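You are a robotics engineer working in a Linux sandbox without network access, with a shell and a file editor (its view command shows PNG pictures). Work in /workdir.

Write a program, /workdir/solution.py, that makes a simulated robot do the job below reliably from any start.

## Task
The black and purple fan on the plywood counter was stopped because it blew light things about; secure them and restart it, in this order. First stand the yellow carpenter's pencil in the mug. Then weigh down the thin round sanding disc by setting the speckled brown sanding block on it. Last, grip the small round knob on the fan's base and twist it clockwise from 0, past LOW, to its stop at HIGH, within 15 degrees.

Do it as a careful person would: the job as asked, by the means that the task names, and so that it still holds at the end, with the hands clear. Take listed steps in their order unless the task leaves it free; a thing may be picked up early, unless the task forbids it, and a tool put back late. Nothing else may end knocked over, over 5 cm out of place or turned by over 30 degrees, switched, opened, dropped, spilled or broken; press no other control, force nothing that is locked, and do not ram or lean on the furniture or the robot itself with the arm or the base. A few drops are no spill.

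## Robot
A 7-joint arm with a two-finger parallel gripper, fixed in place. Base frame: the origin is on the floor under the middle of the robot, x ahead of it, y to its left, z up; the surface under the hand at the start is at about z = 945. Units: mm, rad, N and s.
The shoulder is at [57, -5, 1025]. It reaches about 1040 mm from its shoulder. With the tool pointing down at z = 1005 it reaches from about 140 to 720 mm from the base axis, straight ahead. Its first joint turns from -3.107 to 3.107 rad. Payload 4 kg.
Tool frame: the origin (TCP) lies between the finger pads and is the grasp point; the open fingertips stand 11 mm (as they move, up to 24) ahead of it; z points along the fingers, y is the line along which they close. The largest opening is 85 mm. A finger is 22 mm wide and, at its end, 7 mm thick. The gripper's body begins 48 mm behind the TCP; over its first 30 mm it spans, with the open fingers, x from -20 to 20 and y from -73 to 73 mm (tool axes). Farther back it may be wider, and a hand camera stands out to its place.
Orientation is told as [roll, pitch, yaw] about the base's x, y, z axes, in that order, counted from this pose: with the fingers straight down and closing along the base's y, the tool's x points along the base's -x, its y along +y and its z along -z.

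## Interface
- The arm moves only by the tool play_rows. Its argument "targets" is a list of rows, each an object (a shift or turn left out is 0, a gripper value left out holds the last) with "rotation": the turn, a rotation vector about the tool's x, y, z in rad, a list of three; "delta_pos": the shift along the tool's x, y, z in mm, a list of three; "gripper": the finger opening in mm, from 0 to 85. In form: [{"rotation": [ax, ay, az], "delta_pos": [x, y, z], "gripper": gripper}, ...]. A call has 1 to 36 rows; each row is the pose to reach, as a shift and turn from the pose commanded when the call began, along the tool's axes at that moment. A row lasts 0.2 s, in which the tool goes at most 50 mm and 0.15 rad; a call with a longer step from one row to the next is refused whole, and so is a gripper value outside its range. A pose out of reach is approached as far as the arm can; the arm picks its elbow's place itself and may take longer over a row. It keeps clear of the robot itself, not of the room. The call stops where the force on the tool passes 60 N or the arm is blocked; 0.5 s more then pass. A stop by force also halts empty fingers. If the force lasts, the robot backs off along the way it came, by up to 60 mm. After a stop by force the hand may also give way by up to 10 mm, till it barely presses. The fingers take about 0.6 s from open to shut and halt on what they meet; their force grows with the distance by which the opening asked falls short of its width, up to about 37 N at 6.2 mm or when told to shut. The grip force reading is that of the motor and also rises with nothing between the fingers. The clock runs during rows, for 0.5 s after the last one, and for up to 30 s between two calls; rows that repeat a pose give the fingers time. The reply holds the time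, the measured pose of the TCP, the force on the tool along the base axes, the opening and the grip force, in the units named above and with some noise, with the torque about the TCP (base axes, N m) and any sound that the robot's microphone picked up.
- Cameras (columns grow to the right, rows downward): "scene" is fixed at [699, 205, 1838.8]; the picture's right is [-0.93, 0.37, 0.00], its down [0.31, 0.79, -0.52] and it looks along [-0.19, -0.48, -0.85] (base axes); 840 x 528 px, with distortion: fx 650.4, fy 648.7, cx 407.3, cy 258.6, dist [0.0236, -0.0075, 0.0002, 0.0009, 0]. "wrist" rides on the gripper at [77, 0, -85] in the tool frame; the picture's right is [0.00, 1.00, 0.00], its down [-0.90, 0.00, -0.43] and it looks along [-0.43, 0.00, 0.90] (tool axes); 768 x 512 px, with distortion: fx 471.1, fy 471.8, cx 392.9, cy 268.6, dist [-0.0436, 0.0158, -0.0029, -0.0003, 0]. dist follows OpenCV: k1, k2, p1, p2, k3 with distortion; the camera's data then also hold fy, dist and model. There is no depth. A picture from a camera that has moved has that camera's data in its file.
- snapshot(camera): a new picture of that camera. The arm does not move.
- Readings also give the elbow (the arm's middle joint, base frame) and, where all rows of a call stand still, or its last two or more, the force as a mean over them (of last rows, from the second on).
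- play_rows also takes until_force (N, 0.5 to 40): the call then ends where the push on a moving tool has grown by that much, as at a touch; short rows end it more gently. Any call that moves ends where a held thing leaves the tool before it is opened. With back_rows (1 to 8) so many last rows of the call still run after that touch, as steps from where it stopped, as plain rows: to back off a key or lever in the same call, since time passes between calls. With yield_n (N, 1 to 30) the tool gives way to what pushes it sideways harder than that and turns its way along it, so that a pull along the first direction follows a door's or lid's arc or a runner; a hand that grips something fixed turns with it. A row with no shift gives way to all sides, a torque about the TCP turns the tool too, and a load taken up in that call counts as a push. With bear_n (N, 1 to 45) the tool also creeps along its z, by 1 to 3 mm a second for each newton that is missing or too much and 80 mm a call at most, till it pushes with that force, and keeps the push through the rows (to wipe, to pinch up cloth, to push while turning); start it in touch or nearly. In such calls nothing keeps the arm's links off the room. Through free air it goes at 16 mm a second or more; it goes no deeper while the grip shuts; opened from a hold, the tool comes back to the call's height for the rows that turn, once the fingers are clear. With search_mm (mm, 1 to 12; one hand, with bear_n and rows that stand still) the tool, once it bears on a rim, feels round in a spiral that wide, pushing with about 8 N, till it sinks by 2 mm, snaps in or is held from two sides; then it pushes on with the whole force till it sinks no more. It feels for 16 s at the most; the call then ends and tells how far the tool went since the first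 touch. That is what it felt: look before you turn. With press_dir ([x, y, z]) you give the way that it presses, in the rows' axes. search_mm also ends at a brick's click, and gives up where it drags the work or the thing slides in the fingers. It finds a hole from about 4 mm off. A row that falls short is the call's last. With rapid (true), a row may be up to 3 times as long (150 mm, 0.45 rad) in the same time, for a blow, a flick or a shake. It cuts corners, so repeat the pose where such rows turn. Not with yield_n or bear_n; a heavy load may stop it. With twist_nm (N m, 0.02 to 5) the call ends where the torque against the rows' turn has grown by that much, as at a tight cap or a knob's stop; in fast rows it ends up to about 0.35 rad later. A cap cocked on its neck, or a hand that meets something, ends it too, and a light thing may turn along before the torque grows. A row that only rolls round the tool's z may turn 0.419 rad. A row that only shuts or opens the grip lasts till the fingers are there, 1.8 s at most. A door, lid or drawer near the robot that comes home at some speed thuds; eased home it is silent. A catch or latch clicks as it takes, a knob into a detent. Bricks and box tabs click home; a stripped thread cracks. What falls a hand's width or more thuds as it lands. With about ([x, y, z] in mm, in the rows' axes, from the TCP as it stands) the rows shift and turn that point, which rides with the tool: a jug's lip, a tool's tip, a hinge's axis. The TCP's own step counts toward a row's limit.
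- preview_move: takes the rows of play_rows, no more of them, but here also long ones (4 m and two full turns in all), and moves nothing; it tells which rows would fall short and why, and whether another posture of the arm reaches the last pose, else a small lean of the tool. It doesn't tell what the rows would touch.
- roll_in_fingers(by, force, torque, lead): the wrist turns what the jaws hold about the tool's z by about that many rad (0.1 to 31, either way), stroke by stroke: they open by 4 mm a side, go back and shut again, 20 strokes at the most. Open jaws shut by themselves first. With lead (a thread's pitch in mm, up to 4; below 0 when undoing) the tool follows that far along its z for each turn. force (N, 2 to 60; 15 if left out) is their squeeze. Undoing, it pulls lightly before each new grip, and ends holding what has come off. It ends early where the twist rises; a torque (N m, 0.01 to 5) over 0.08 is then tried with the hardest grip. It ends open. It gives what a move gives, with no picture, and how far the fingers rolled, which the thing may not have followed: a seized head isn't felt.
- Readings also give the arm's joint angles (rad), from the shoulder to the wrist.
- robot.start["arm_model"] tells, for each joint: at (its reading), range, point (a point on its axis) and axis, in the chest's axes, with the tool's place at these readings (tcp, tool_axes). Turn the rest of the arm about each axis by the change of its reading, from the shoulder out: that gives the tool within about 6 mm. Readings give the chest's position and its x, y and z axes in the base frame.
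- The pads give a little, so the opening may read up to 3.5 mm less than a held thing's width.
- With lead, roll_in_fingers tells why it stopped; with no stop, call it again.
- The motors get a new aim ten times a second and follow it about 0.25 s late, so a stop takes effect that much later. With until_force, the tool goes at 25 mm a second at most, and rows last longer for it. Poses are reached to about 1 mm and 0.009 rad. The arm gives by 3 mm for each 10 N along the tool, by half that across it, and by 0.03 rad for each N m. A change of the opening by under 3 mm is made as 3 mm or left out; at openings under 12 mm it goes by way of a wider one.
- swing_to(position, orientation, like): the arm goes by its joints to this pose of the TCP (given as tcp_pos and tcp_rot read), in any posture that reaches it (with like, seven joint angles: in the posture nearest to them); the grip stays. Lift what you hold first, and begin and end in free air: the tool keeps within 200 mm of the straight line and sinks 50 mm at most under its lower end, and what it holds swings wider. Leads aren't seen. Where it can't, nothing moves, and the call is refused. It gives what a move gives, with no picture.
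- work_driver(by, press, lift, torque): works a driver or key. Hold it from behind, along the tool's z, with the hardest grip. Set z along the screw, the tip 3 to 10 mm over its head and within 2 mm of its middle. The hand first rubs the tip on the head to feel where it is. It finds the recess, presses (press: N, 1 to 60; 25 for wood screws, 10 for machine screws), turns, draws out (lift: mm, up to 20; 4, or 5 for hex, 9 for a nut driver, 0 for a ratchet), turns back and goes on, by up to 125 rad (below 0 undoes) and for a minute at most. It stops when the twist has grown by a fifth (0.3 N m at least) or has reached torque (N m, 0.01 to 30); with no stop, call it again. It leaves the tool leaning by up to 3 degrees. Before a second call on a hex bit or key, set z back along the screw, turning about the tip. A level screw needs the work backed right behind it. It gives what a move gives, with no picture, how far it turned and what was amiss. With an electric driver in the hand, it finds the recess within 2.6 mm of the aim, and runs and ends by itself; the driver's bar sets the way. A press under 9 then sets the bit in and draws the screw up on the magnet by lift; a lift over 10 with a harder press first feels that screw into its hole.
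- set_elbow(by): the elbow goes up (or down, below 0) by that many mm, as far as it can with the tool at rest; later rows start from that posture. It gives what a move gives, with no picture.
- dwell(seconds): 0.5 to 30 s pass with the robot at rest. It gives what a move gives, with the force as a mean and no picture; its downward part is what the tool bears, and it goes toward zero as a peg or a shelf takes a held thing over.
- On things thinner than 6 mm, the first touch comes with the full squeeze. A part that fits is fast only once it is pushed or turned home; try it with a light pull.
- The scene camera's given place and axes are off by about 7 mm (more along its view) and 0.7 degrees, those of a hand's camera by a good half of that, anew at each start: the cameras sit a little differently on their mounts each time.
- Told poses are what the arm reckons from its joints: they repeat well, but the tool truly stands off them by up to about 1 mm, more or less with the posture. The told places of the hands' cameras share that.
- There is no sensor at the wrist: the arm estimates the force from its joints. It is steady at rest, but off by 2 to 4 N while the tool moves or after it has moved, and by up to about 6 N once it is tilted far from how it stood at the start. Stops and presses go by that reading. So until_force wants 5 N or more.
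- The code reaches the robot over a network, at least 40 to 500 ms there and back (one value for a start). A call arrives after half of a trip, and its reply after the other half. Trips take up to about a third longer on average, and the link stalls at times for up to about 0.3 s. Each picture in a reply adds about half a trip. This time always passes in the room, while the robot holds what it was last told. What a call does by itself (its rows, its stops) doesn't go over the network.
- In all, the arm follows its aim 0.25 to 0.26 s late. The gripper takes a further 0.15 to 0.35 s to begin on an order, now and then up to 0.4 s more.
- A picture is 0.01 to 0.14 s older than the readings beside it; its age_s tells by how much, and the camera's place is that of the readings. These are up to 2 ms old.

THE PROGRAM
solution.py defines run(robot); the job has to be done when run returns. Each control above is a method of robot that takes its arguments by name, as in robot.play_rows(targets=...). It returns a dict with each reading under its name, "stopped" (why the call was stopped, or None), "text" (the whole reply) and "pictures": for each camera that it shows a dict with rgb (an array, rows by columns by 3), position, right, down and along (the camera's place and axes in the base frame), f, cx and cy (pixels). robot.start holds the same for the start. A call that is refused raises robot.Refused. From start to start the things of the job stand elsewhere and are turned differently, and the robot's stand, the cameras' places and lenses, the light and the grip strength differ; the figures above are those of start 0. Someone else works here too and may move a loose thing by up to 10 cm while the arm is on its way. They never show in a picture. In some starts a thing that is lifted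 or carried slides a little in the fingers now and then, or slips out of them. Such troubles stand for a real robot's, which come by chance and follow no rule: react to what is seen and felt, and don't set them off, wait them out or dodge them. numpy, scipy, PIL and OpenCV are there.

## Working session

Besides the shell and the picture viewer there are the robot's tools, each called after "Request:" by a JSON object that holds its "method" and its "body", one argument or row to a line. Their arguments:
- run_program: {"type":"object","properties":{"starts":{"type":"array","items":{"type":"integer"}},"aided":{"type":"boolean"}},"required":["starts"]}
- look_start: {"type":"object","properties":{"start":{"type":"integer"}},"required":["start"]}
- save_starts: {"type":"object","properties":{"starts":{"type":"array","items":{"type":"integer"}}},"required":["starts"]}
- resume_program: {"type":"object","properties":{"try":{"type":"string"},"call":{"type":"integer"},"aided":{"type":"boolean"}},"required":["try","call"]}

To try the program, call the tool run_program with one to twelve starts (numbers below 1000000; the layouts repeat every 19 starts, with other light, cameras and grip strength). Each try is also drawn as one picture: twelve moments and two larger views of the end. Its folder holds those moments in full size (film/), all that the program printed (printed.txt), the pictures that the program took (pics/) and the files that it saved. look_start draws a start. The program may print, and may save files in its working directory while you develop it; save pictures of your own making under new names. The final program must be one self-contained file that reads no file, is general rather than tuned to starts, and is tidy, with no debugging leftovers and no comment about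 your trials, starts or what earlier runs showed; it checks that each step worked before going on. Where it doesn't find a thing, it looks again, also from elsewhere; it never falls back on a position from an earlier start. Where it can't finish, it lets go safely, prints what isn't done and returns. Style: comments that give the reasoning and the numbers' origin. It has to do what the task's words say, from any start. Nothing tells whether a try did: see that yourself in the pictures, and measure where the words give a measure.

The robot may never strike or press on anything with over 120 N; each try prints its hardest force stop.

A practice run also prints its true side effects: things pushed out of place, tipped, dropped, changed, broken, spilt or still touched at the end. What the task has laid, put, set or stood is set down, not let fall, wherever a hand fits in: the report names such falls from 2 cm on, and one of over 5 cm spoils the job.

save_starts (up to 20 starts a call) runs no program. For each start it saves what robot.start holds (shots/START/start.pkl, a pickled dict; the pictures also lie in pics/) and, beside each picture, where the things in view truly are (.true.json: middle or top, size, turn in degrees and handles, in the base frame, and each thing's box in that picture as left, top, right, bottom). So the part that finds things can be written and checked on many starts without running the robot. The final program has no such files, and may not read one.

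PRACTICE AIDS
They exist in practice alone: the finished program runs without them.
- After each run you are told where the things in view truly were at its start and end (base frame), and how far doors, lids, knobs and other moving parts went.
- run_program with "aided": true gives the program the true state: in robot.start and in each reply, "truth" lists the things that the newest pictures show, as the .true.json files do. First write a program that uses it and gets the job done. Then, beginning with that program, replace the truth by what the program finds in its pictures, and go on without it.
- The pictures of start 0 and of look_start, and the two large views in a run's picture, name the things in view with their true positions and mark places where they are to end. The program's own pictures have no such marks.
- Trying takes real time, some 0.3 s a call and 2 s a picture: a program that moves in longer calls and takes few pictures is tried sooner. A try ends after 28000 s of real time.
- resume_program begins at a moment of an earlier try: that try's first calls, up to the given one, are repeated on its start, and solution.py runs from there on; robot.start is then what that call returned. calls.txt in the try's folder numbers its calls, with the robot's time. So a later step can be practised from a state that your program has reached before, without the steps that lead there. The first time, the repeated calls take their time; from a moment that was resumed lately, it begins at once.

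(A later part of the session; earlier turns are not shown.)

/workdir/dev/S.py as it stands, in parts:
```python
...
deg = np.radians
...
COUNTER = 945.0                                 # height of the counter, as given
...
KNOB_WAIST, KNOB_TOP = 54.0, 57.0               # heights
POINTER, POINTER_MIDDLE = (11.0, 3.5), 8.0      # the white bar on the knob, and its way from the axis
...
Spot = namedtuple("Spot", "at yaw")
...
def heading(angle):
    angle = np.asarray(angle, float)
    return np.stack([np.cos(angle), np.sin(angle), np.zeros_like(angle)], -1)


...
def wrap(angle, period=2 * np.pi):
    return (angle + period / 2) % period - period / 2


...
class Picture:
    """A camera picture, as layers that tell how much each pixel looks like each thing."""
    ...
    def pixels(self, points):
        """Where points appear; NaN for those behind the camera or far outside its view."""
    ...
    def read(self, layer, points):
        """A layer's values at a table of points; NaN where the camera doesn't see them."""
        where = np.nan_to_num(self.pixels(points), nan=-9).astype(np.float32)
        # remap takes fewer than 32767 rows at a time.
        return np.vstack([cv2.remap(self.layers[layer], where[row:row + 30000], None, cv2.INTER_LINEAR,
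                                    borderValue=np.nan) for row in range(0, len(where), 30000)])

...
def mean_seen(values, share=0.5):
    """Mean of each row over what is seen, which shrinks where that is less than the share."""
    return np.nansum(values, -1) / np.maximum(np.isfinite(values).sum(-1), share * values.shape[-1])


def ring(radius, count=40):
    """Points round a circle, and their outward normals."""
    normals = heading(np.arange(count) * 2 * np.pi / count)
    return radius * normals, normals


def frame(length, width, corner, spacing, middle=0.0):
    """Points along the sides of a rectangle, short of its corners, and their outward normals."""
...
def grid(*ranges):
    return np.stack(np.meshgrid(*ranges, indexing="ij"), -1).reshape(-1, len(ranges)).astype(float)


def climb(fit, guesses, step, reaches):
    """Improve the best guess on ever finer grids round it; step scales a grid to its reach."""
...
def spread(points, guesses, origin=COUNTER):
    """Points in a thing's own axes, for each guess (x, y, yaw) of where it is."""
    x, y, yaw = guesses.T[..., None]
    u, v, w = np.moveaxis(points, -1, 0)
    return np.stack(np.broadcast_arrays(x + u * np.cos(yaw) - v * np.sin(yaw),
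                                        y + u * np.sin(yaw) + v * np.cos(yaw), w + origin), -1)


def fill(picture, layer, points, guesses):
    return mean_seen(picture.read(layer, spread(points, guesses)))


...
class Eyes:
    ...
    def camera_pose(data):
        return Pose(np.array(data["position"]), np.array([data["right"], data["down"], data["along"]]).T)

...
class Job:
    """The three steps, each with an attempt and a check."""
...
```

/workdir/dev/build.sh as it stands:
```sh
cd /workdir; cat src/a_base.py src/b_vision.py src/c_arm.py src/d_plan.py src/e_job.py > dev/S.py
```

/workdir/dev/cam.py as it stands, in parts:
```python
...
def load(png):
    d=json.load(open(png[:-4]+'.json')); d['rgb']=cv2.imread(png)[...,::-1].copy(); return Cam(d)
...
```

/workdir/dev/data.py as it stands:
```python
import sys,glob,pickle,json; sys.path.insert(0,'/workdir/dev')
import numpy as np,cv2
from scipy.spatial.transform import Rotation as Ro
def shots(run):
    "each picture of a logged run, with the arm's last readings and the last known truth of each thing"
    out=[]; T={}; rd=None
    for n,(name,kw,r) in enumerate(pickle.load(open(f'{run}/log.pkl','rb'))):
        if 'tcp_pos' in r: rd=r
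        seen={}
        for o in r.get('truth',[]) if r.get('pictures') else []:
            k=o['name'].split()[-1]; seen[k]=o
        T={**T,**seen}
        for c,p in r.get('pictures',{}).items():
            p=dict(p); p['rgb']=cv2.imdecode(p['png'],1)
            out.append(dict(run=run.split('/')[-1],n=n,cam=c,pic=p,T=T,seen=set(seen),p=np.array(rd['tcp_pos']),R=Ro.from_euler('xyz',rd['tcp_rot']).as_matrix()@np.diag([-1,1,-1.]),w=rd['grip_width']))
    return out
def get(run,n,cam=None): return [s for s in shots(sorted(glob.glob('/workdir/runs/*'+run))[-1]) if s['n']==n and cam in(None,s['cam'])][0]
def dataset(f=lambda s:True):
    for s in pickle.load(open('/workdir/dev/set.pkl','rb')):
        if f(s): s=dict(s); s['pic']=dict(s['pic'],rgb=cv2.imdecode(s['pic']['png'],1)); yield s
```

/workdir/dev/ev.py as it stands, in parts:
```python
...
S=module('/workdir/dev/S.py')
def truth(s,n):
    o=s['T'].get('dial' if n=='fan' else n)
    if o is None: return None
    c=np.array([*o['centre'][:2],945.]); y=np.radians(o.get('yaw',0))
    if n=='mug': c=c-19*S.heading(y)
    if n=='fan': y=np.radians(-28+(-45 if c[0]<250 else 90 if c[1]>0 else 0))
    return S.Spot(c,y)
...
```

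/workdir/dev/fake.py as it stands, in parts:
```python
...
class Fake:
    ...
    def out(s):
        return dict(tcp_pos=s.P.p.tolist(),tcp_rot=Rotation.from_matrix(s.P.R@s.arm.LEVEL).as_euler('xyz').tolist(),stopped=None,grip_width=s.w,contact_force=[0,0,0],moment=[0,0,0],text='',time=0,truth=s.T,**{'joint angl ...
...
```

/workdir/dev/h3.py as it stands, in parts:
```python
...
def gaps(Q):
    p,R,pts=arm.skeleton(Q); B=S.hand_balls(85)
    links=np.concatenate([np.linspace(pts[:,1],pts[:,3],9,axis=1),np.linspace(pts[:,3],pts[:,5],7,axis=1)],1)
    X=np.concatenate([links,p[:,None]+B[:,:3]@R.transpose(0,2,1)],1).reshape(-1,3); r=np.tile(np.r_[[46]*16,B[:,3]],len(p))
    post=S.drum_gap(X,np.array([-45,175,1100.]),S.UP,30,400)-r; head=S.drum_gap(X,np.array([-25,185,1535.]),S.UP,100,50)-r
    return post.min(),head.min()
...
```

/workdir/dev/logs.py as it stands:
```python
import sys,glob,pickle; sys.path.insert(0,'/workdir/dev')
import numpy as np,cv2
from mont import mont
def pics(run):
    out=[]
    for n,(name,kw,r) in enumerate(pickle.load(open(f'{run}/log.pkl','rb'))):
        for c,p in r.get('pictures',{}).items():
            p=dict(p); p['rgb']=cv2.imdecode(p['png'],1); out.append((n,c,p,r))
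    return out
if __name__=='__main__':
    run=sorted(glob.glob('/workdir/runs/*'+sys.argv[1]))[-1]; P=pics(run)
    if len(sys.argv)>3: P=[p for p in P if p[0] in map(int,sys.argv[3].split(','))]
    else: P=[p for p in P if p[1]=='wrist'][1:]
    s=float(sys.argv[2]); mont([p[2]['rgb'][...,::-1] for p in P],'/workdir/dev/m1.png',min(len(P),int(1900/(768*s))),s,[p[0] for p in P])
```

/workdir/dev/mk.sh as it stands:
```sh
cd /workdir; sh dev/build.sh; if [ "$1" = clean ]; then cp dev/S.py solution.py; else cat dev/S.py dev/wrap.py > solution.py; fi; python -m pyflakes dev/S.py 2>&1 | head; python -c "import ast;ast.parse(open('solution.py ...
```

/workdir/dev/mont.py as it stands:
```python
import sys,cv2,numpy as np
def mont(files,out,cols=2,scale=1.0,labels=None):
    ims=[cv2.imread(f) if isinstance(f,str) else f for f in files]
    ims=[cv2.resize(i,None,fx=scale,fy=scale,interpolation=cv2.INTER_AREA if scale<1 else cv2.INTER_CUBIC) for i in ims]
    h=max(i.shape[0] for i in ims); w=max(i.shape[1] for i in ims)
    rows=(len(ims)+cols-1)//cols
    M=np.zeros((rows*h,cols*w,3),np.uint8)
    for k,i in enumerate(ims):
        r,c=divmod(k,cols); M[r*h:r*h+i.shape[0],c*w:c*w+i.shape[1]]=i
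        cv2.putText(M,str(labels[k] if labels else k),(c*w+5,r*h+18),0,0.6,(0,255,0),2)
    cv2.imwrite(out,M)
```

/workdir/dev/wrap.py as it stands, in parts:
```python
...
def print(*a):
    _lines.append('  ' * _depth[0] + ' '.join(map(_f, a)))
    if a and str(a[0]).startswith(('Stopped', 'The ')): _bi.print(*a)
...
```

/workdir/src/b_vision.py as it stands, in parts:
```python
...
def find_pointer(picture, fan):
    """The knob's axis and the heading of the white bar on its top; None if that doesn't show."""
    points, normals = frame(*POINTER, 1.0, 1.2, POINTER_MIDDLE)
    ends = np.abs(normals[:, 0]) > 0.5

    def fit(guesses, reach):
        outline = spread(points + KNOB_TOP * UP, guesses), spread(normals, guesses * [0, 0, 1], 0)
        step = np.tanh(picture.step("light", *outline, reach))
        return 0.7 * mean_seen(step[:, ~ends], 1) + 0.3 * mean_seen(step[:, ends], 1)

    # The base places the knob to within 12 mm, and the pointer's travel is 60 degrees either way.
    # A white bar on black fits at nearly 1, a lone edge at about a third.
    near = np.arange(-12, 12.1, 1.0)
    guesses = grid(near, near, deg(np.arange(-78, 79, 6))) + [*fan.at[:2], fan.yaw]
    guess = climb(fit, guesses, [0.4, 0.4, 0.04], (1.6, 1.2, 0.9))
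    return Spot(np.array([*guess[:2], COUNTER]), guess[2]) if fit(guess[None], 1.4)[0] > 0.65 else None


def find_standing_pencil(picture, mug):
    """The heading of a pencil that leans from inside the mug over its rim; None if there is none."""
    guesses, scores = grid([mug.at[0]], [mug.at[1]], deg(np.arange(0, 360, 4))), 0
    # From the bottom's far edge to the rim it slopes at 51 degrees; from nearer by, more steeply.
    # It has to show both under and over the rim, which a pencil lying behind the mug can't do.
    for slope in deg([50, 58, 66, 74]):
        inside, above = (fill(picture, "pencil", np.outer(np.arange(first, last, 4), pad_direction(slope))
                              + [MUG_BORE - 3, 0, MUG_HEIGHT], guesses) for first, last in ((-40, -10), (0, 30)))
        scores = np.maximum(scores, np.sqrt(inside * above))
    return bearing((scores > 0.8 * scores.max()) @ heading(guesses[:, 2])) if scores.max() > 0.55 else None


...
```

```bash
cd /workdir/dev; sed -i 's/^    q=None$/    q=None\n    if not isinstance(log,list) or len(log[0])!=3: continue/' h3.py; python h3.py
```

```text
REF 016_start101   goal post   45 head   14 path post   45 head   14 [ 316. -180. 1169.]
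REF 016_start101   goal post   45 head   14 path post   45 head   14 [ 317. -180. 1169.]
REF 016_start102   goal post   93 head    7 path post   52 head    5 [ 242.  518. 1342.]
REF 016_start102   goal post   59 head  -28 path post   59 head  -28 [ 272.  418. 1315.]
REF 017_start105   goal post  126 head  162 path post  126 head  162 [ 306. -289. 1216.]
REF 018_start121   goal post   78 head  -10 path post   78 head  -10 [ 204.  519. 1296.]
REF 018_start121   goal post   55 head  -33 path post   37 head  -35 [ 131.  554. 1350.]
REF 018_start121   goal post   16 head   30 path post   16 head   30 [ -14.  654. 1151.]
REF 018_start121   goal post   14 head   30 path post   14 head    7 [ -16.  654. 1151.]
REF 018_start121   goal post   78 head  -14 path post   78 head  -14 [ 183.  443. 1380.]
REF 018_start125   goal post  131 head  123 path post  130 head  123 [ 414.  106. 1216.]
REF 019_start133   goal post  130 head  296 path post  130 head  101 [ 624. -124. 1219.]
REF 019_start140   goal post   55 head  -33 path post   35 head  -35 [ 130.  554. 1350.]
REF 019_start140   goal post   58 head  -31 path post   58 head  -31 [ 130.  451. 1289.]
REF 019_start142   goal post  132 head  213 path post  128 head   67 [ 504. -269. 1219.]
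REF 024_start11    goal post   42 head   15 path post   42 head   15 [ 408. -178. 1380.]
REF 024_start11    goal post   42 head   15 path post   42 head   15 [ 408. -178. 1380.]
REF 035_start406   goal post   69 head  -20 path post   69 head  -20 [ 189.  442. 1380.]
REF 035_start406   goal post   74 head  -16 path post   22 head  -47 [ 189.  442. 1380.]
REF 035_start406   goal post   32 head  -25 path post   32 head  -35 [ 132.  488. 1231.]
REF 035_start406   goal post   78 head  -13 path post   26 head  -57 [ 189.  442. 1380.]
REF 035_start406   goal post  -31 head  -23 path post  -31 head  -46 [ 111.  496. 1307.]
REF 035_start406   goal post  -33 head  -52 path post  -66 head  -52 [ 189.  442. 1380.]
REF 035_start406   goal post  -17 head  -84 path post  -17 head  -84 [ 189.  442. 1380.]
REF 035_start406   goal post    3 head  -89 path post    1 head  -95 [ 189.  442. 1380.]
REF 035_start406   goal post  -41 head  -30 path post  -41 head  -30 [ 189.  442. 1380.]
REF 035_start406   goal post  -34 head  -47 path post  -34 head  -47 [ 189.  442. 1380.]
REF 035_start406   goal post  -21 head  -57 path post  -21 head  -57 [ 189.  442. 1380.]
REF 035_start406   goal post   69 head  -20 path post   69 head  -20 [ 189.  442. 1380.]
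1709
ok  024_start216   goal post   64 head  -17 path post   64 head  -17 [ 1.39  0.26  0.    0.92  0.    1.37 -0.  ]
ok  015_start102   goal post   85 head   -2 path post   85 head   -2 [ 1.22 -0.23  0.    1.51  0.    0.78 -0.  ]
ok  035_start406   goal post   42 head   -0 path post   42 head  -18 [ 0.13 -0.   -1.33  1.61  0.35  0.73 -0.27]
ok  035_start406   goal post   17 head    1 path post  -25 head   -3 [ 1.64 -0.04  0.    1.66  1.04  1.42 -1.11]
ok  024_start1166  goal post   91 head    3 path post   48 head  -42 [ 1.16 -0.34  0.    1.7   0.    0.55  0.  ]
ok  024_start1166  goal post   91 head    3 path post   60 head   -7 [ 1.16 -0.34  0.    1.7   0.    0.55  0.  ]
ok  019_start140   goal post   90 head    4 path post   89 head    4 [ 1.17 -0.27  0.    1.54 -0.    0.8   0.  ]
ok  019_start140   goal post   52 head    5 path post   33 head    5 [ 1.46  0.3   0.    1.17  0.    1.33 -0.  ]
ok  018_start121   goal post   29 head    5 path post   16 head    5 [ 1.6   0.47  0.    0.7   0.    1.38 -0.  ]
ok  032_start314   goal post   49 head    7 path post   49 head    7 [-1.21 -0.19  0.    1.36 -0.    1.03  0.  ]
ok  033_start314   goal post   49 head    7 path post   49 head    7 [-1.21 -0.19  0.    1.36 -0.    1.03  0.  ]
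ok  019_start138   goal post   49 head    7 path post   49 head    7 [-1.2  -0.19  0.    1.36  0.    1.03 -0.  ]
ok  017_start105   goal post   50 head    7 path post   50 head    7 [-1.24 -0.19  0.    1.36 -0.    1.03  0.  ]
ok  024_start5     goal post   50 head    7 path post   50 head    7 [-1.24 -0.19  0.    1.36  0.    1.03 -0.  ]
ok  024_start5     goal post   50 head    7 path post   50 head    7 [-1.24 -0.19  0.    1.36  0.    1.03 -0.  ]
ok  024_start10    goal post   49 head    7 path post   49 head    7 [-1.18 -0.19  0.    1.36 -0.    1.03  0.  ]
ok  024_start10    goal post   49 head    7 path post   49 head    7 [-1.18 -0.19  0.    1.36 -0.    1.03  0.  ]
ok  026_start10    goal post   49 head    7 path post   49 head    7 [-1.18 -0.19  0.    1.36 -0.    1.03  0.  ]
ok  026_start10    goal post   49 head    7 path post   49 head    7 [-1.18 -0.19  0.    1.36 -0.    1.03  0.  ]
ok  017_start113   goal post   50 head    7 path post   50 head    7 [-1.25 -0.19  0.    1.36 -0.    1.03  0.  ]
ok  017_start113   goal post   50 head    7 path post   50 head    7 [-1.25 -0.19  0.    1.36 -0.    1.03  0.  ]
ok  016_start102   goal post   93 head    7 path post   91 head    7 [ 1.15 -0.27  0.    1.54  0.    0.8  -0.  ]
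ok  024_start1090  goal post   94 head    7 path post   39 head  -51 [ 1.13 -0.34  0.    1.7  -0.    0.55  0.  ]
ok  024_start1090  goal post   94 head    7 path post   67 head   -3 [ 1.13 -0.34  0.    1.7  -0.    0.55  0.  ]
ok  016_start103   goal post   41 head    8 path post   41 head    8 [-0.84 -0.22  0.    1.71  0.    1.3  -0.  ]
ok  016_start103   goal post   42 head    8 path post   42 head    8 [-0.85 -0.22  0.    1.71  0.    1.3  -0.  ]
ok  016_start103   goal post   42 head    8 path post   42 head    8 [-0.85 -0.22  0.    1.71  0.    1.3  -0.  ]
ok  016_start103   goal post   42 head    8 path post   41 head    8 [-0.84 -0.22  0.    1.71  0.    1.3  -0.  ]
ok  016_start103   goal post   42 head    8 path post   42 head    8 [-0.84 -0.22  0.    1.71  0.    1.3  -0.  ]
ok  024_start1166  goal post   94 head    8 path post   91 head    4 [ 1.16 -0.11  0.    1.32  0.    1.33 -0.  ]
```

```bash
cd /workdir; ls -d runs/*start26 runs/*start1318 runs/*start1337 runs/*start1356 runs/*start2002 2>/dev/null; for r in 017_start105 018_start125 019_start133 019_start142; do echo == $r; grep -B3 -A3 REFUSED runs/$r/out.txt | cut -c1-170; done
```

```text
== 017_start105
  # 19 grip 14.8 [ 1.   0.2 -0.1]
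> insert_pencil
  # 21 swing t 62.1 [-1.38  0.32  0.04  0.81 -0.22  1.69  1.13]
  REFUSED swing_to it found no way there; nothing moved from [-1.38  0.32  0.04  0.81 -0.22  1.69  1.13] to [-1.51  0.25  0.    1.44 -0.87  1.86 -1.19] [ 305.7 -289.2 121
  take -> Way0.[ 305.7 -289.2 1215.5]
  # 24 wrist
  find_held_pencil -> Hold[ 25.1 118. ]
== 018_start125
  # 39 grip 15.4 [ 0.1 -1.3  1.4]
> insert_pencil
  # 41 swing t 106.7 [-0.74  0.32  0.03  0.82 -0.27  1.58  0.99]
  REFUSED swing_to it found no way there; nothing moved from [-0.74  0.32  0.03  0.82 -0.27  1.58  0.99] to [-0.39  0.17  0.    1.54 -0.89  1.8  -1.22] [ 414.   106.  121
  take -> Way0.[ 414.   106.  1215.5]
  # 44 wrist
  find_held_pencil -> Hold[ 31.4 118. ]
== 019_start133
  # 20 grip 14.8 [ 2.4 -1.7  1.4]
> insert_pencil
  # 22 swing t 51.1 [-0.49  0.1   0.01  1.27 -0.46  1.15  0.07]
  REFUSED swing_to it found no way there; nothing moved from [-0.49  0.1   0.01  1.27 -0.46  1.15  0.07] to [-0.62  0.62  0.    0.75 -0.84  1.78 -1.66] [ 624.  -124.3 121
  take -> Way0.[ 624.  -124.3 1219.1]
  # 25 wrist
  find_held_pencil -> Hold[ 35.4 123.5]
== 019_start142
  # 20 grip 15.2 [ 1.2  0.5 -0.6]
> insert_pencil
  # 22 swing t 60.2 [ 0.12 -0.03  0.05  1.54  0.67  1.36 -1.01]
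  REFUSED swing_to it found no way there; nothing moved from [ 0.12 -0.03  0.05  1.54  0.67  1.36 -1.01] to [-0.1   0.47  0.    1.    0.82  1.76  1.53] [ 504.  -268.6 121
  take -> Way0.[ 504.  -268.6 1219.1]
  # 25 wrist
  find_held_pencil -> Hold[ 35.3 118.7]
```

Request:
{"method": "run_program", "body": {
  "starts": [26,1356],
  "aided": true
}}

```text
start 26: the program ran to its end; ended at 50 s after 49 calls; force stops 0; side effects: none; picture: runs/036_start26/film.png
truly, at the start (base frame, mm): carpenter pencil middle [370.0, 467.0, 948.0], turned -90.0 degrees; mug middle [303.0, 477.0, 992.0], turned -94.0 degrees; sanding block middle [171.0, 586.0, 960.0], turned 89.0 degrees; spare sanding disc middle [35.0, 781.0, 946.0], turned 42.0 degrees; jobsite fan speed dial middle [562.0, 714.0, 995.0], turned to 0.0 degrees (shut 0.0, open 120.0)
truly, at the end (base frame, mm): carpenter pencil middle [370.0, 467.0, 948.0], turned -90.0 degrees; mug middle [303.0, 477.0, 992.0], turned -94.0 degrees; sanding block middle [171.0, 586.0, 960.0], turned 89.0 degrees; spare sanding disc middle [35.0, 781.0, 946.0], turned 42.0 degrees; jobsite fan speed dial middle [562.0, 714.0, 995.0], turned to 0.0 degrees (shut 0.0, open 120.0)
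truly, parts that move: jobsite fan speed dial turns from 0 (shut) to 120 (open) degrees: 0 at the start, 0 to 0 on the way, 0 at the end
Stopped: the fan could not be found. Not done: stand the pencil in the mug; set the block on the disc; turn the knob to HIGH.

start 1356: the program ran to its end; ended at 127 s after 161 calls; force stops 0; side effects: none; picture: runs/036_start1356/film.png
truly, at the start (base frame, mm): carpenter pencil middle [370.0, 467.0, 948.0], turned -90.0 degrees; mug middle [303.0, 477.0, 992.0], turned -94.0 degrees; sanding block middle [171.0, 586.0, 960.0], turned 89.0 degrees; spare sanding disc middle [35.0, 781.0, 946.0], turned 42.0 degrees; jobsite fan speed dial middle [562.0, 714.0, 995.0], turned to 0.0 degrees (shut 0.0, open 120.0)
truly, at the end (base frame, mm): carpenter pencil middle [370.0, 467.0, 948.0], turned -90.0 degrees; mug middle [303.0, 477.0, 992.0], turned -94.0 degrees; sanding block middle [171.0, 586.0, 960.0], turned 89.0 degrees; spare sanding disc middle [35.0, 781.0, 946.0], turned 42.0 degrees; jobsite fan speed dial middle [562.0, 714.0, 995.0], turned to 0.0 degrees (shut 0.0, open 120.0)
truly, parts that move: jobsite fan speed dial turns from 0 (shut) to 120 (open) degrees: 0 at the start, 0 to 0 on the way, 0 at the end
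Stopped: the pencil could not be found. Not done: stand the pencil in the mug; set the block on the disc; turn the knob to HIGH.
```

```bash
cd /workdir; head -12 runs/036_start26/out.txt | cut -c1-200; head -14 runs/036_start1356/out.txt | cut -c1-200; python - <<'E'
import pickle,numpy as np
for s in ('26','1356'):
  log=pickle.load(open(f'/workdir/runs/036_start{s}/log.pkl','rb'))
  for n,(name,kw,r) in enumerate(log[:7]):
    if 'tcp_pos' in r: print(n,name,len(kw.get('targets',[])),r['time'],r['tcp_pos'],np.round(r['joint angles'],2),r['elbow'],r['stopped'],[l[:300] for l in r['text'].split('\n') if 'reach' in l][:1])
E
```

```text
# 1 scene
 fit pencil [364.8 461.9  91. ] 0.93 shown 1.00 err [-5.17 -5.14] true yaw -90.0 z 948.0
 fit block [172.7 578.8  88.5] 0.27 shown 1.00 err [ 1.7 -7.2] true yaw 89.0 z 960.0
 fit disc [ 31.7 771.2   0. ] 0.78 shown 1.00 err [-3.3 -9.8] true yaw 42.0 z 946.0
 fit mug [298.6 489.    0. ] 0.29 shown 1.00 err [-5.73 -6.93] true yaw -94.0 z 992.0
 fit fan [554.4 709.2  62.9] 0.35 shown 1.00 err [-7.6 -4.8] true yaw None z 995.0
> inspect fan
  REFUSED swing_to it found no way there; nothing moved from [-0.53 -0.46 -1.7   0.96  2.62 -2.05 -1.45] to [ 0.76  0.02  0.    1.72  2.46 -0.16 -0.13] [ 480.7  446.6 1303.7]
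  REFUSED swing_to it found no way there; nothing moved from [-0.51 -0.48 -1.62  0.97  2.58 -2.04 -1.4 ] to [ 0.66  0.36  0.    1.36  1.7  -1.02 -0.79] [ 384.9  582.6 1315.1]
  REFUSED swing_to it found no way there; nothing moved from [-0.51 -0.48 -1.62  0.97  2.58 -2.04 -1.4 ] to [ 0.38 -0.04  0.    2.27  1.48 -0.65 -1.42] [ 396.   337.8 1118.6]
  REFUSED swing_to it found no way there; nothing moved from [-0.51 -0.48 -1.62  0.97  2.58 -2.04 -1.4 ] to [ 0.97  0.29  0.    1.51  2.04 -0.84 -1.53] [ 229.4  615.3 1205. ]
  REFUSED swing_to it found no way there; nothing moved from [-0.51 -0.48 -1.62  0.97  2.58 -2.04 -1.4 ] to [ 0.81  0.29  0.    1.51  1.46 -1.37 -1.69] [ 182.5  565.9 1372.6]
# 1 scene
 fit pencil [330.3 477.1  71.5] 0.13 shown 1.00 err [-39.7  10.1] true yaw -90.0 z 948.0
 fit block [154.3 593.3  88.5] 0.4 shown 1.00 err [-16.7   7.3] true yaw 89.0 z 960.0
 fit disc [ 20.1 790.6   0. ] 1. shown 1.00 err [-14.9   9.6] true yaw 42.0 z 946.0
 fit mug [287.3 499.6   0. ] 0.13 shown 1.00 err [-17.    3.6] true yaw -94.0 z 992.0
 fit fan [545.9 716.4  61.6] 0.51 shown 1.00 err [-16.1   2.4] true yaw None z 995.0
> search pencil
  # 2 scene
   fit pencil [330.  477.2  71.4] 0.13 shown 1.00 err [-40.   10.2] true yaw -90.0 z 948.0
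  REFUSED swing_to it found no way there; nothing moved from [ 2.75  0.4   1.35  1.   -0.43  2.    1.53] to [ 1.06  0.37  0.    0.55  0.    1.88 -0.  ] [ 308.5  439.2 1318.9]
  REFUSED swing_to it found no way there; nothing moved from [ 2.63  0.48  1.46  0.95 -0.53  2.05  1.48] to [ 1.59  0.11  0.    1.1   0.54  1.64 -1.02] [ 208.9  417.8 1296.5]
  REFUSED swing_to it found no way there; nothing moved from [ 2.63  0.48  1.46  0.95 -0.53  2.05  1.48] to [ 1.06 -0.13  0.    1.34  0.    1.33 -0.  ] [ 263.6  359.8 1296.5]
  REFUSED swing_to it found no way there; nothing moved from [ 2.63  0.48  1.46  0.95 -0.53  2.05  1.48] to [ 0.52  0.11  0.    1.1  -0.54  1.64  1.02] [ 341.4  342.8 1296.5]
  REFUSED swing_to it found no way there; nothing moved from [ 2.63  0.48  1.46  0.95 -0.53  2.05  1.48] to [ 1.95  0.06  0.    1.66  0.57  1.73 -0.57] [ 120.   294.1 1151.4]
0 start 0 0.0 [-83.0, 366.9, 1231.2] [-0.53 -0.46 -1.7   0.96  2.62 -2.05 -1.44] [-113.0, 88.2, 1397.8] None []
2 play_rows 36 7.3 [-80.4, 371.6, 1233.8] [-0.51 -0.48 -1.62  0.97  2.58 -2.04 -1.4 ] [-119.9, 87.1, 1394.9] None ["out of reach, approached as far as the arm can: row 4 (row 4: the arm would meet the robot's body; short by 6.0 mm and 0.035 rad)"]
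3 play_rows 36 9.1 [-80.3, 371.5, 1233.9] [-0.51 -0.48 -1.62  0.97  2.58 -2.04 -1.4 ] [-119.9, 87.1, 1394.9] None ["out of reach, approached as far as the arm can: row 2 (row 2: the arm would meet the robot's body; short by 6.0 mm and 0.035 rad)"]
4 play_rows 36 10.9 [-80.3, 371.5, 1233.9] [-0.51 -0.48 -1.62  0.97  2.58 -2.04 -1.4 ] [-119.9, 87.1, 1394.9] None ["out of reach, approached as far as the arm can: row 2 (row 2: the arm would meet the robot's body; short by 3.0 mm and 0.035 rad)"]
5 play_rows 36 12.7 [-80.3, 371.5, 1233.9] [-0.51 -0.48 -1.62  0.97  2.58 -2.04 -1.4 ] [-119.9, 87.1, 1394.9] None ["out of reach, approached as far as the arm can: row 2 (row 2: the arm would meet the robot's body; short by 5.0 mm and 0.035 rad)"]
6 play_rows 36 14.4 [-80.3, 371.5, 1233.9] [-0.51 -0.48 -1.62  0.97  2.58 -2.04 -1.4 ] [-119.9, 87.1, 1394.9] None ["out of reach, approached as far as the arm can: row 2 (row 2: the arm would meet the robot's body; short by 5.0 mm and 0.035 rad)"]
0 start 0 0.0 [-110.8, 359.4, 1231.2] [ 2.75  0.4   1.35  1.   -0.43  2.    1.53] [-92.0, 74.1, 1410.0] None []
3 play_rows 36 9.9 [-77.2, 388.1, 1231.4] [ 2.63  0.48  1.46  0.95 -0.52  2.05  1.48] [-109.1, 108.1, 1394.9] None ["out of reach, approached as far as the arm can: row 13 (row 13: the arm would meet the robot's body; short by 5.0 mm and 0.017 rad)"]
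4 play_rows 36 11.1 [-77.3, 388.1, 1231.5] [ 2.63  0.48  1.46  0.95 -0.52  2.05  1.48] [-109.1, 108.1, 1394.9] None ["out of reach, approached as far as the arm can: row 1 (row 1: the arm would meet the robot's body; short by 4.0 mm and 0.017 rad)"]
5 play_rows 36 12.1 [-77.3, 388.1, 1231.4] [ 2.63  0.48  1.46  0.95 -0.52  2.05  1.48] [-109.1, 108.1, 1394.9] None ["out of reach, approached as far as the arm can: row 1 (row 1: the arm would meet the robot's body; short by 5.0 mm and 0.017 rad)"]
6 play_rows 36 13.1 [-77.3, 388.1, 1231.4] [ 2.63  0.48  1.46  0.95 -0.52  2.05  1.48] [-109.1, 108.1, 1394.9] None ["out of reach, approached as far as the arm can: row 1 (row 1: the arm would meet the robot's body; short by 6.0 mm and 0.017 rad)"]
```

View /workdir/runs/036_start1356/film.png

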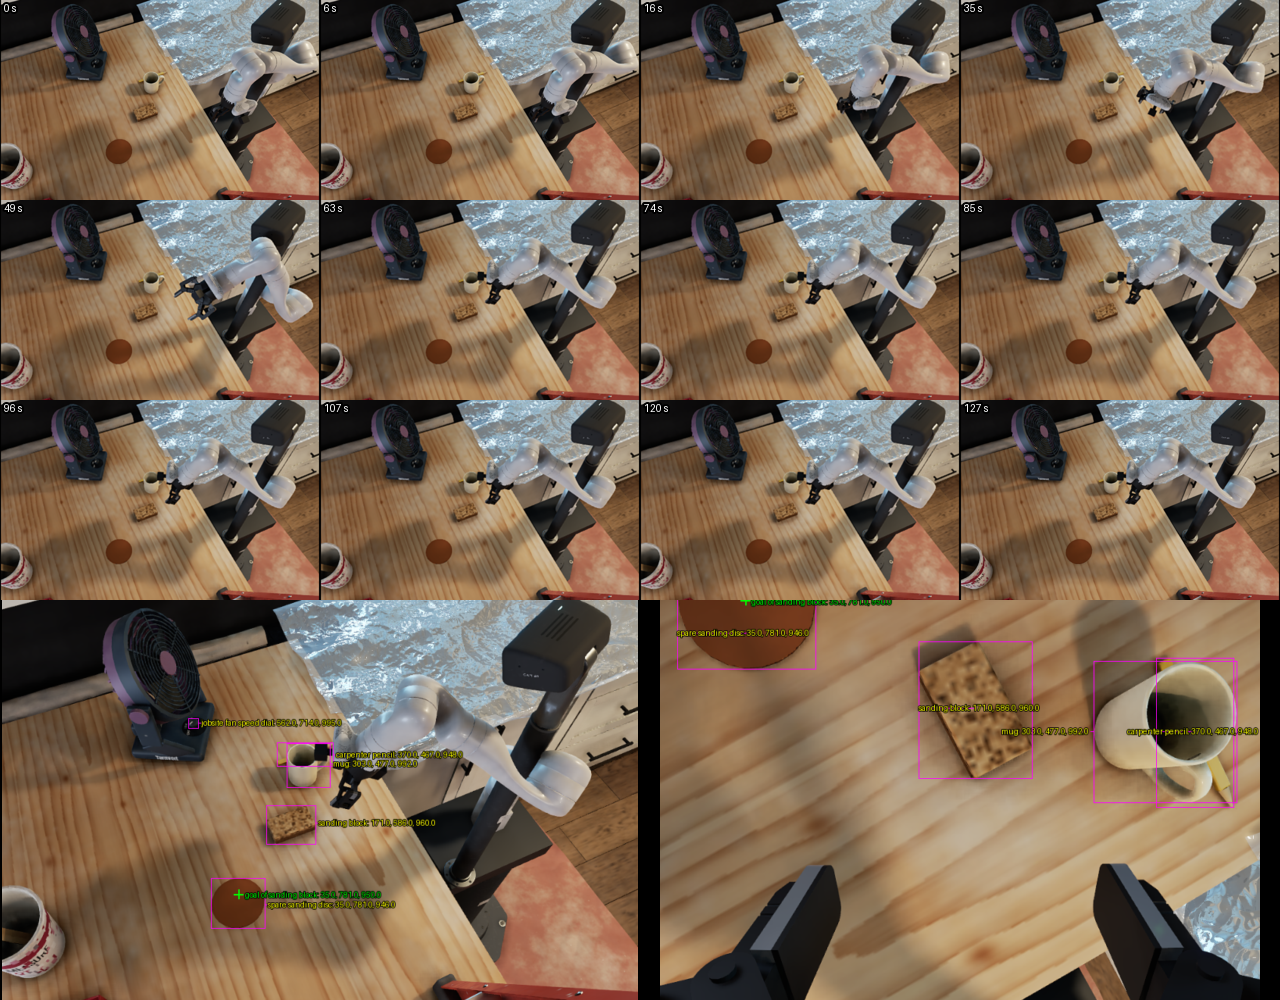

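```bash
cd /workdir; cat > dev/h4.py <<'E'
from ev import *
from logs import pics
import glob,re,os,sys
def nums(s): return np.array([float(x) for x in re.findall(r'-?\d+\.?\d*(?:e-?\d+)?',s)])
OUT=[]
for run in sorted(os.path.dirname(f) for f in glob.glob('/workdir/runs/*/out.txt')):
    L=open(run+'/out.txt').read().split('\n')
    if not any('find_pointer' in l for l in L): continue
    log=pickle.load(open(run+'/log.pkl','rb'))
    P={n:(p,r) for n,c,p,r in pics(run) if c=='wrist'}
    class R: pass
    R.start=log[0][2]; R.start['pictures']['wrist']=P[0][0]
    job=S.Job(R); errs=[];fan=None;truth={};last=None
    for l in L:
        l=l.strip()
        if l.startswith('camera_error'): errs.append(nums(l))
        m=re.match(r'# (\d+) wrist',l)
        if m:
            n=int(m.group(1))
            for o in P[n][1].get('truth',[]): truth[o['name'].split()[-1]]=o
        if l.startswith('fit fan'): fan=nums(l)[:3]
        if l.startswith('find_pointer') and errs and fan is not None:
            d=dict(P[n][0]); c=job.eyes.camera_pose(d); Rm=c.R@job.eyes.mount.R.T; d['rgb']=None
            OUT.append(dict(run=os.path.basename(run),n=n,pic=d,shift=Rm@np.median(errs,0),fan=fan.copy(),truth=truth.get('dial'),res=l))
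            if 'Spot' in l: fan[:2]=nums(l)[:2]
pickle.dump(OUT,open('/workdir/dev/ptr.pkl','wb')); print(len(OUT),sum('None' in o['res'] for o in OUT),[(o['run'],o['n']) for o in OUT if 'None' in o['res']]); print(OUT[-1]['truth'])
E
cd dev; python h4.py; python - <<'E'
import sys; sys.path.insert(0,'/workdir/dev')
from ev import *
import cv2
O=pickle.load(open('/workdir/dev/ptr.pkl','rb'))
sel=[o for o in O if 'None' in o['res']][-4:]+[o for o in O if o['n']<6][-8:-2]
ims=[]
for o in sel:
    d=dict(o['pic']); d['rgb']=cv2.imdecode(d['png'],1); P=S.Picture(d,o['shift']); u,v=P.pixels(np.array([*o['fan'][:2],1002.])).astype(int)
    ims.append(cv2.resize(d['rgb'][v-30:v+30,u-45:u+45,::-1],None,fx=4,fy=4,interpolation=cv2.INTER_CUBIC))
from mont import mont
mont(ims,'/workdir/dev/m1.png',5,1,[o['run'][4:]+' %d '%o['n']+o['res'][16:20] for o in sel])
E
```

```text
570 7 [('015_start99', 7), ('015_start99', 78), ('017_start109', 4), ('017_start113', 3), ('019_start136', 69), ('035_start407', 3), ('035_start407', 7)]
{'name': 'jobsite fan speed dial', 'centre': [555.0, -562.0, 995.0], 'handles': [[555.0, -562.0, 999.0]], 'moves': 'turns', 'axis': [0.0, 0.0, -1.0], 'pivot': [555.0, -562.0, 980.0], 'now': 0.0, 'shut_open': [0.0, 120.0]}
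```

View /workdir/dev/m1.png

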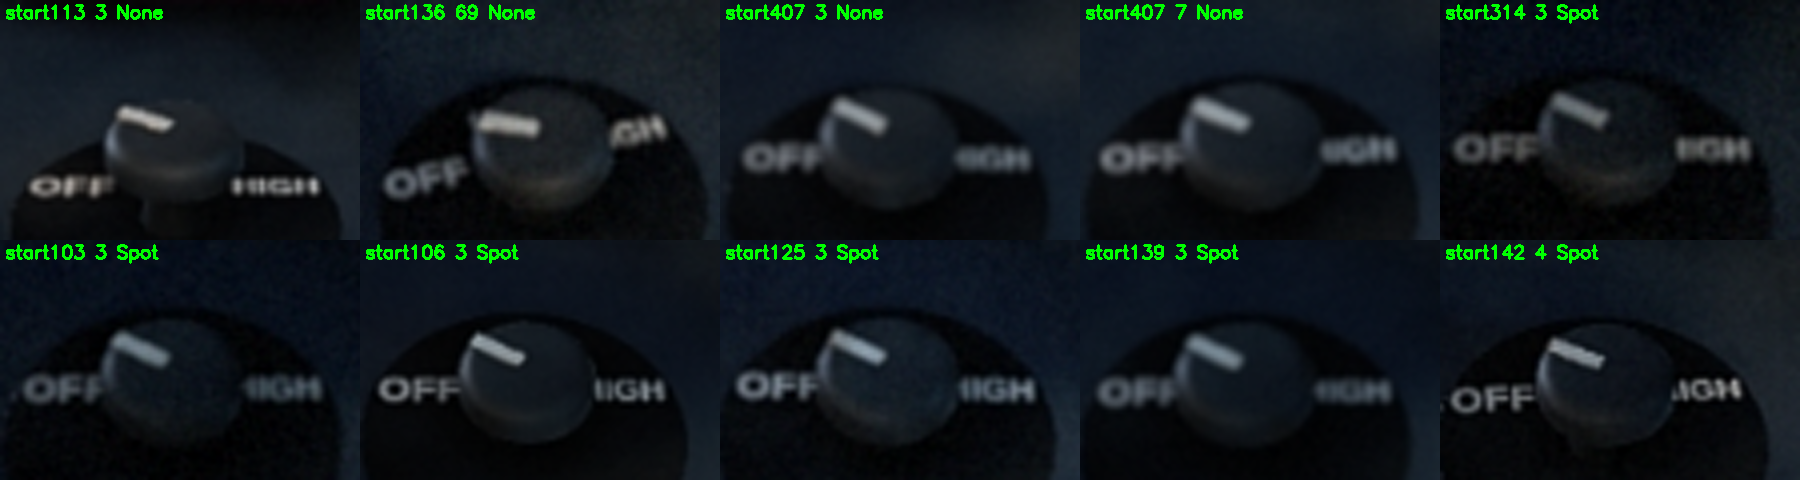

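```bash
cd /workdir/dev; cat > h5.py <<'E'
from ev import *
import cv2,sys
O=pickle.load(open('/workdir/dev/ptr.pkl','rb'))[int(sys.argv[1])::2]
points, normals = S.frame(*S.POINTER, 1.0, 1.2, S.POINTER_MIDDLE); ends = np.abs(normals[:, 0]) > 0.5
out=[]
for o in O:
    d=dict(o['pic']); d['rgb']=cv2.imdecode(d['png'],1); P=S.Picture(d,o['shift']); fan=o['fan']*[1,1,np.pi/180]
    def fit(g,reach):
        step=np.tanh(P.step('light',S.spread(points+57*S.UP,g),S.spread(normals,g*[0,0,1],0),reach))
        return 0.7*S.mean_seen(step[:,~ends],1)+0.3*S.mean_seen(step[:,ends],1)
    near=np.arange(-12,12.1,1.0); G=S.grid(near,near,np.radians(np.arange(-78,79,6)))+fan
    g=S.climb(fit,G,[.4,.4,.04],(1.6,1.2,.9))
    mid=lambda g:g[...,:2]+8*S.heading(g[...,2])[...,:2]
    far=np.linalg.norm(mid(G)-mid(g),axis=1)>7
    g2=S.climb(fit,G[far],[.4,.4,.04],(1.6,1.2,.9))
    t=o['truth']; err=S.wrap(g[2]-fan[2]-np.radians(60-t['now'])) if t else 0
    out.append((o['run'],o['n'],np.linalg.norm(P.place-[*g[:2],1002]),np.degrees(err),np.linalg.norm(g[:2]-t['centre'][:2]) if t else 0,np.linalg.norm(mid(g2)-mid(g)),[fit(g[None],r)[0] for r in (1.4,1.75,2.2)],[fit(g2[None],r)[0] for r in (1.4,1.75,2.2)]))
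pickle.dump(out,open(f'h5_{sys.argv[1]}.pkl','wb'))
E
(python h5.py 0 &) ; python h5.py 1; sleep 8; python - <<'E'
import pickle,numpy as np
R=pickle.load(open('h5_0.pkl','rb'))+pickle.load(open('h5_1.pkl','rb'))
T=np.array([r[6] for r in R]);F=np.array([r[7] for r in R]);D=np.array([r[2] for r in R]);sep=np.array([r[5] for r in R])
for nm,m in (('far',D>300),('near',D<=300)):
    print(nm,m.sum(),'true',np.percentile(T[m],[0,1,5,50],axis=0).round(2).T.tolist(),'false',np.percentile(F[m&(sep>6)],[50,95,99,100],axis=0).round(2).T.tolist())
for r in sorted(R,key=lambda r:r[6][0])[:12]: print(r[0],r[1],np.round(r[2:6],1),np.round(r[6],2),np.round(r[7],2))
print('err',np.percentile(np.abs([r[3] for r in R]),[50,95,99,100]).round(1))
for r in sorted(R,key=lambda r:-r[7][2]*(r[5]>6))[:6]: print(r[0],r[1],np.round(r[2:6],1),np.round(r[6],2),np.round(r[7],2))
E
```

```text
far 104 true [[0.25, 0.27, 0.64, 0.76], [0.26, 0.28, 0.72, 0.82], [0.25, 0.26, 0.78, 0.85]] false [[0.59, 0.67, 0.68, 0.77], [0.64, 0.72, 0.73, 0.83], [0.68, 0.75, 0.76, 0.87]]
near 466 true [[0.76, 0.79, 0.82, 0.93], [0.81, 0.83, 0.85, 0.93], [0.81, 0.83, 0.85, 0.93]] false [[0.68, 0.85, 0.88, 0.91], [0.72, 0.86, 0.89, 0.89], [0.69, 0.84, 0.86, 0.92]]
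015_start99 78 [393.    2.5  90.3   3.5] [0.25 0.26 0.25] [0.23 0.23 0.22]
015_start99 7 [417.3   1.9  81.4   4.6] [0.26 0.27 0.25] [0.25 0.26 0.26]
017_start109 4 [387.5   5.8   5.2  13.3] [0.57 0.64 0.71] [0.49 0.54 0.58]
017_start113 3 [386.1   2.    3.5   3.2] [0.59 0.67 0.73] [0.41 0.47 0.53]
035_start407 3 [394.   -1.2   2.1  28.8] [0.64 0.71 0.77] [0.45 0.51 0.57]
035_start407 7 [379.2  -1.5   1.7  27.9] [0.64 0.72 0.78] [0.49 0.54 0.59]
019_start136 69 [384.8   0.6   2.3  25.9] [0.64 0.72 0.78] [0.62 0.68 0.74]
019_start136 73 [385.8  -0.5   1.6  24.9] [0.67 0.74 0.8 ] [0.63 0.68 0.72]
016_start98 3 [393.1   2.7   2.8  27.8] [0.67 0.75 0.8 ] [0.48 0.54 0.59]
033_start139 58 [ 3.839e+02 -3.000e-01  1.900e+00  2.640e+01] [0.67 0.75 0.8 ] [0.48 0.54 0.57]
019_start139 58 [384.3  -2.2   2.3  26.8] [0.68 0.75 0.8 ] [0.47 0.53 0.57]
019_start139 3 [380.1  -1.2   1.8  33. ] [0.68 0.75 0.8 ] [0.57 0.62 0.66]
err [1.1 3.1 4.4 5.8]
032_start314 310 [122.2  -0.2   1.6  27.5] [0.92 0.93 0.94] [0.79 0.79 0.92]
033_start314 75 [121.9  -0.5   1.6  24.3] [0.93 0.94 0.94] [0.73 0.75 0.87]
017_start109 84 [125.7  -0.7   0.9  27.8] [0.94 0.94 0.94] [0.74 0.77 0.87]
019_start139 70 [125.   -0.8   1.5  24.7] [0.92 0.92 0.92] [0.86 0.88 0.87]
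017_start108 64 [379.9  -0.5   2.8  26. ] [0.78 0.83 0.86] [0.77 0.83 0.87]
015_start104 85 [1.202e+02 1.000e-01 1.300e+00 1.980e+01] [0.94 0.94 0.94] [0.74 0.8  0.86]
```

```bash
cd /workdir/dev; cat > h6.py <<'E'
from ev import *
import cv2,sys
O=pickle.load(open('/workdir/dev/ptr.pkl','rb'))[int(sys.argv[1])::2]
points, normals = S.frame(*S.POINTER, 1.0, 1.2, S.POINTER_MIDDLE); ends = np.abs(normals[:, 0]) > 0.5
rp,rn=S.ring(14,24); line=S.grid(np.arange(4,12.1,1),[0],[57])
out=[]
for o in O:
    if o['run']=='015_start99': continue
    d=dict(o['pic']); d['rgb']=cv2.imdecode(d['png'],1); P=S.Picture(d,o['shift']); fan=o['fan']*[1,1,np.pi/180]
    near=np.arange(-12,12.1,1.0); G=S.grid(near,near,np.radians(np.arange(-78,79,6)))+fan
    step=np.tanh(P.step('light',S.spread(points+57*S.UP,G),S.spread(normals,G*[0,0,1],0),1.6))
    base=0.7*S.mean_seen(step[:,~ends],1)+0.3*S.mean_seen(step[:,ends],1)
    d2=((G-fan)[:,:2]**2).sum(1); br=S.fill(P,'light',line,G)
    rg=S.mean_seen(np.tanh(2*P.step('light',S.spread(rp+55*S.UP,G),S.spread(rn,G*[0,0,1],0),2.5)),1)
    mid=lambda g:g[...,:2]+8*S.heading(g[...,2])[...,:2]
    g=G[base.argmax()]; far=np.linalg.norm(mid(G)-mid(g),axis=1)>10
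    V=[base,base-0.001*d2,base+0.2*br,base+0.3*rg,base+0.2*br-0.001*d2,base+0.2*br-0.0005*d2]
    out.append((o['run'],o['n'],np.linalg.norm(P.place-[*g[:2],1002]),np.linalg.norm((g-fan)[:2]),[v[~far].max()-v[far].max() for v in V]))
pickle.dump(out,open(f'h5_{sys.argv[1]}.pkl','wb'))
E
(python h6.py 0 &) ; python h6.py 1; sleep 8; python - <<'E'
import pickle,numpy as np
R=pickle.load(open('h5_0.pkl','rb'))+pickle.load(open('h5_1.pkl','rb'))
T=np.array([r[4] for r in R]);D=np.array([r[2] for r in R]);E=np.array([r[3] for r in R])
for nm,m in (('far',D>300),('near',D<=300)):
    print(nm,m.sum(),'offset',np.percentile(E[m],[50,95,100]).round(1)); print(np.percentile(T[m],[0,1,5,50],axis=0).round(2))
E
```

```text
far 102 offset [ 2.2  5.4 10.8]
[[0.04 0.1  0.13 0.25 0.21 0.21]
 [0.08 0.18 0.15 0.29 0.25 0.23]
 [0.14 0.24 0.19 0.31 0.31 0.24]
 [0.19 0.32 0.3  0.36 0.43 0.37]]
near 466 offset [1.  2.  3.2]
[[0.05 0.16 0.14 0.18 0.35 0.26]
 [0.06 0.18 0.22 0.22 0.38 0.31]
 [0.1  0.22 0.27 0.28 0.42 0.35]
 [0.23 0.37 0.43 0.41 0.57 0.5 ]]
```

```bash
cd /workdir && python - <<'E'
p='src/b_vision.py'; s=open(p).read()
old=s[s.index("    # The base places the knob to within 12 mm"):s.index("def find_standing_pencil")]
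new='''    # The base places the knob to within 12 mm, and the pointer's travel is 60 degrees either way.
    near = np.arange(-12, 12.1, 1.0)
    offsets = grid(near, near, deg(np.arange(-78, 79, 6)))
    guesses = offsets + [*fan.at[:2], fan.yaw]
    # The words beside the knob have much the same outline, but are less light and lie farther off.
    light = fill(picture, "light", grid(POINTER_MIDDLE + np.arange(-4, 5), [0], [KNOB_TOP]), guesses)
    merit = fit(guesses, 1.6) + 0.2 * light - 0.001 * (offsets[:, :2] ** 2).sum(axis=1)
    guess = climb(fit, guesses[[merit.argmax()]], [0.4, 0.4, 0.04], (1.6, 1.2, 0.9))
    # A white bar on black fits at 0.7 even when it is blurred, a lone edge at about a third.
    return Spot(np.array([*guess[:2], COUNTER]), guess[2]) if fit(guess[None], 2.2)[0] > 0.5 else None


'''
open(p,'w').write(s.replace(old,new))
E
sh dev/mk.sh 2>&1 | tail -1; cd dev; cat > h7.py <<'E'
from ev import *
import cv2,sys,glob,os
from fake import Fake
O=pickle.load(open('/workdir/dev/ptr.pkl','rb')); E=[];N=[]
for o in O:
    d=dict(o['pic']); d['rgb']=cv2.imdecode(d['png'],1); P=S.Picture(d,o['shift']); fan=o['fan']*[1,1,np.pi/180]
    r=S.find_pointer(P,S.Spot(np.array([*fan[:2],945]),fan[2])); t=o['truth']
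    if r is None: N.append((o['run'],o['n']))
    elif t: E.append((abs(np.degrees(S.wrap(r.yaw-fan[2]-np.radians(60-t['now'])))),np.linalg.norm(r.at[:2]-t['centre'][:2])))
print(N,np.percentile(E,[50,95,99,100],axis=0).round(1).T)
E
python h7.py & cat > h8.py <<'E'
exec(open('h3.py').read().split('A=[];Rf=[]')[0])
seen=set()
for d in sorted(glob.glob('/workdir/runs/*/log.pkl')):
    log=pickle.load(open(d,'rb'))
    if not isinstance(log,list) or len(log[0])!=3: continue
    for name,kw,r in log:
        if "meet the robot" in r.get('text',''):
            q=np.array(r['joint angles']); k=tuple((q*5).round())
            if k not in seen: seen.add(k); print(d.split('/')[3],q.round(2),np.round(gaps(q)))
for i in (7,26,45,1147,1204,1318,1337,1356,2002,1242,1375,8,34,15):
    q=pickle.load(open(f'/workdir/shots/{i}/start.pkl','rb'))['joint angles']; print('start',i,np.round(gaps(np.array(q))))
E
python h8.py; wait
```

```text
1293 dev/S.py
015_start102 [ 3.05 -0.2   1.27  1.02  0.66  1.5  -0.49] [101.  -1.]
035_start406 [-0.04  0.55 -2.37  1.53  1.25  1.33 -0.84] [ 63. -30.]
035_start406 [ 0.09  0.48 -2.19  1.34  1.06  1.45 -0.68] [ 82. -20.]
035_start406 [ 0.88  0.5  -1.78  1.45  1.55  1.82 -1.11] [ 25. -18.]
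035_start406 [ 0.91  0.34 -1.59  1.52  1.56  1.75 -1.28] [-20.  -3.]
035_start406 [ 3.06 -0.23  1.05  1.6   1.24  1.62 -1.23] [ 27. -31.]
035_start406 [ 1.4   0.31 -0.79  1.21  1.4   1.97 -1.45] [  8. -14.]
035_start406 [ 1.37  0.36 -0.91  1.11  1.47  2.04 -1.44] [ 18. -20.]
036_start1356 [ 2.63  0.48  1.46  0.95 -0.52  2.05  1.48] [-16. -29.]
036_start1356 [ 2.59  0.5   1.46  0.97 -0.5   2.05  1.36] [-14. -21.]
036_start1356 [ 2.58  0.53  1.53  0.98 -0.55  2.05  1.38] [-12. -17.]
036_start1356 [ 2.69  0.82  2.41  1.05 -1.27  1.75  0.71] [25. -6.]
036_start1356 [ 2.48  0.71  1.89  1.16 -0.76  1.67  0.16] [-13.  21.]
036_start26 [-0.51 -0.48 -1.62  0.97  2.58 -2.04 -1.4 ] [-14. -37.]
036_start26 [-0.5  -0.49 -1.58  0.98  2.56 -2.04 -1.38] [-13. -38.]
start 7 [ 65. -26.]
start 26 [-18. -34.]
start 45 [ 57. -35.]
start 1147 [13. -7.]
start 1204 [ 64. -27.]
start 1318 [  7. -17.]
start 1337 [ -3. -20.]
start 1356 [-23. -36.]
start 2002 [-10. -30.]
start 1242 [ 48. -33.]
start 1375 [ 57. -36.]
start 8 [130. 227.]
start 34 [128. 198.]
start 15 [129. 214.]
[('015_start99', 7), ('015_start99', 78)] [[ 1.1  3.1  4.3  5.8]
 [ 1.6  3.6  4.3 19.9]]
```

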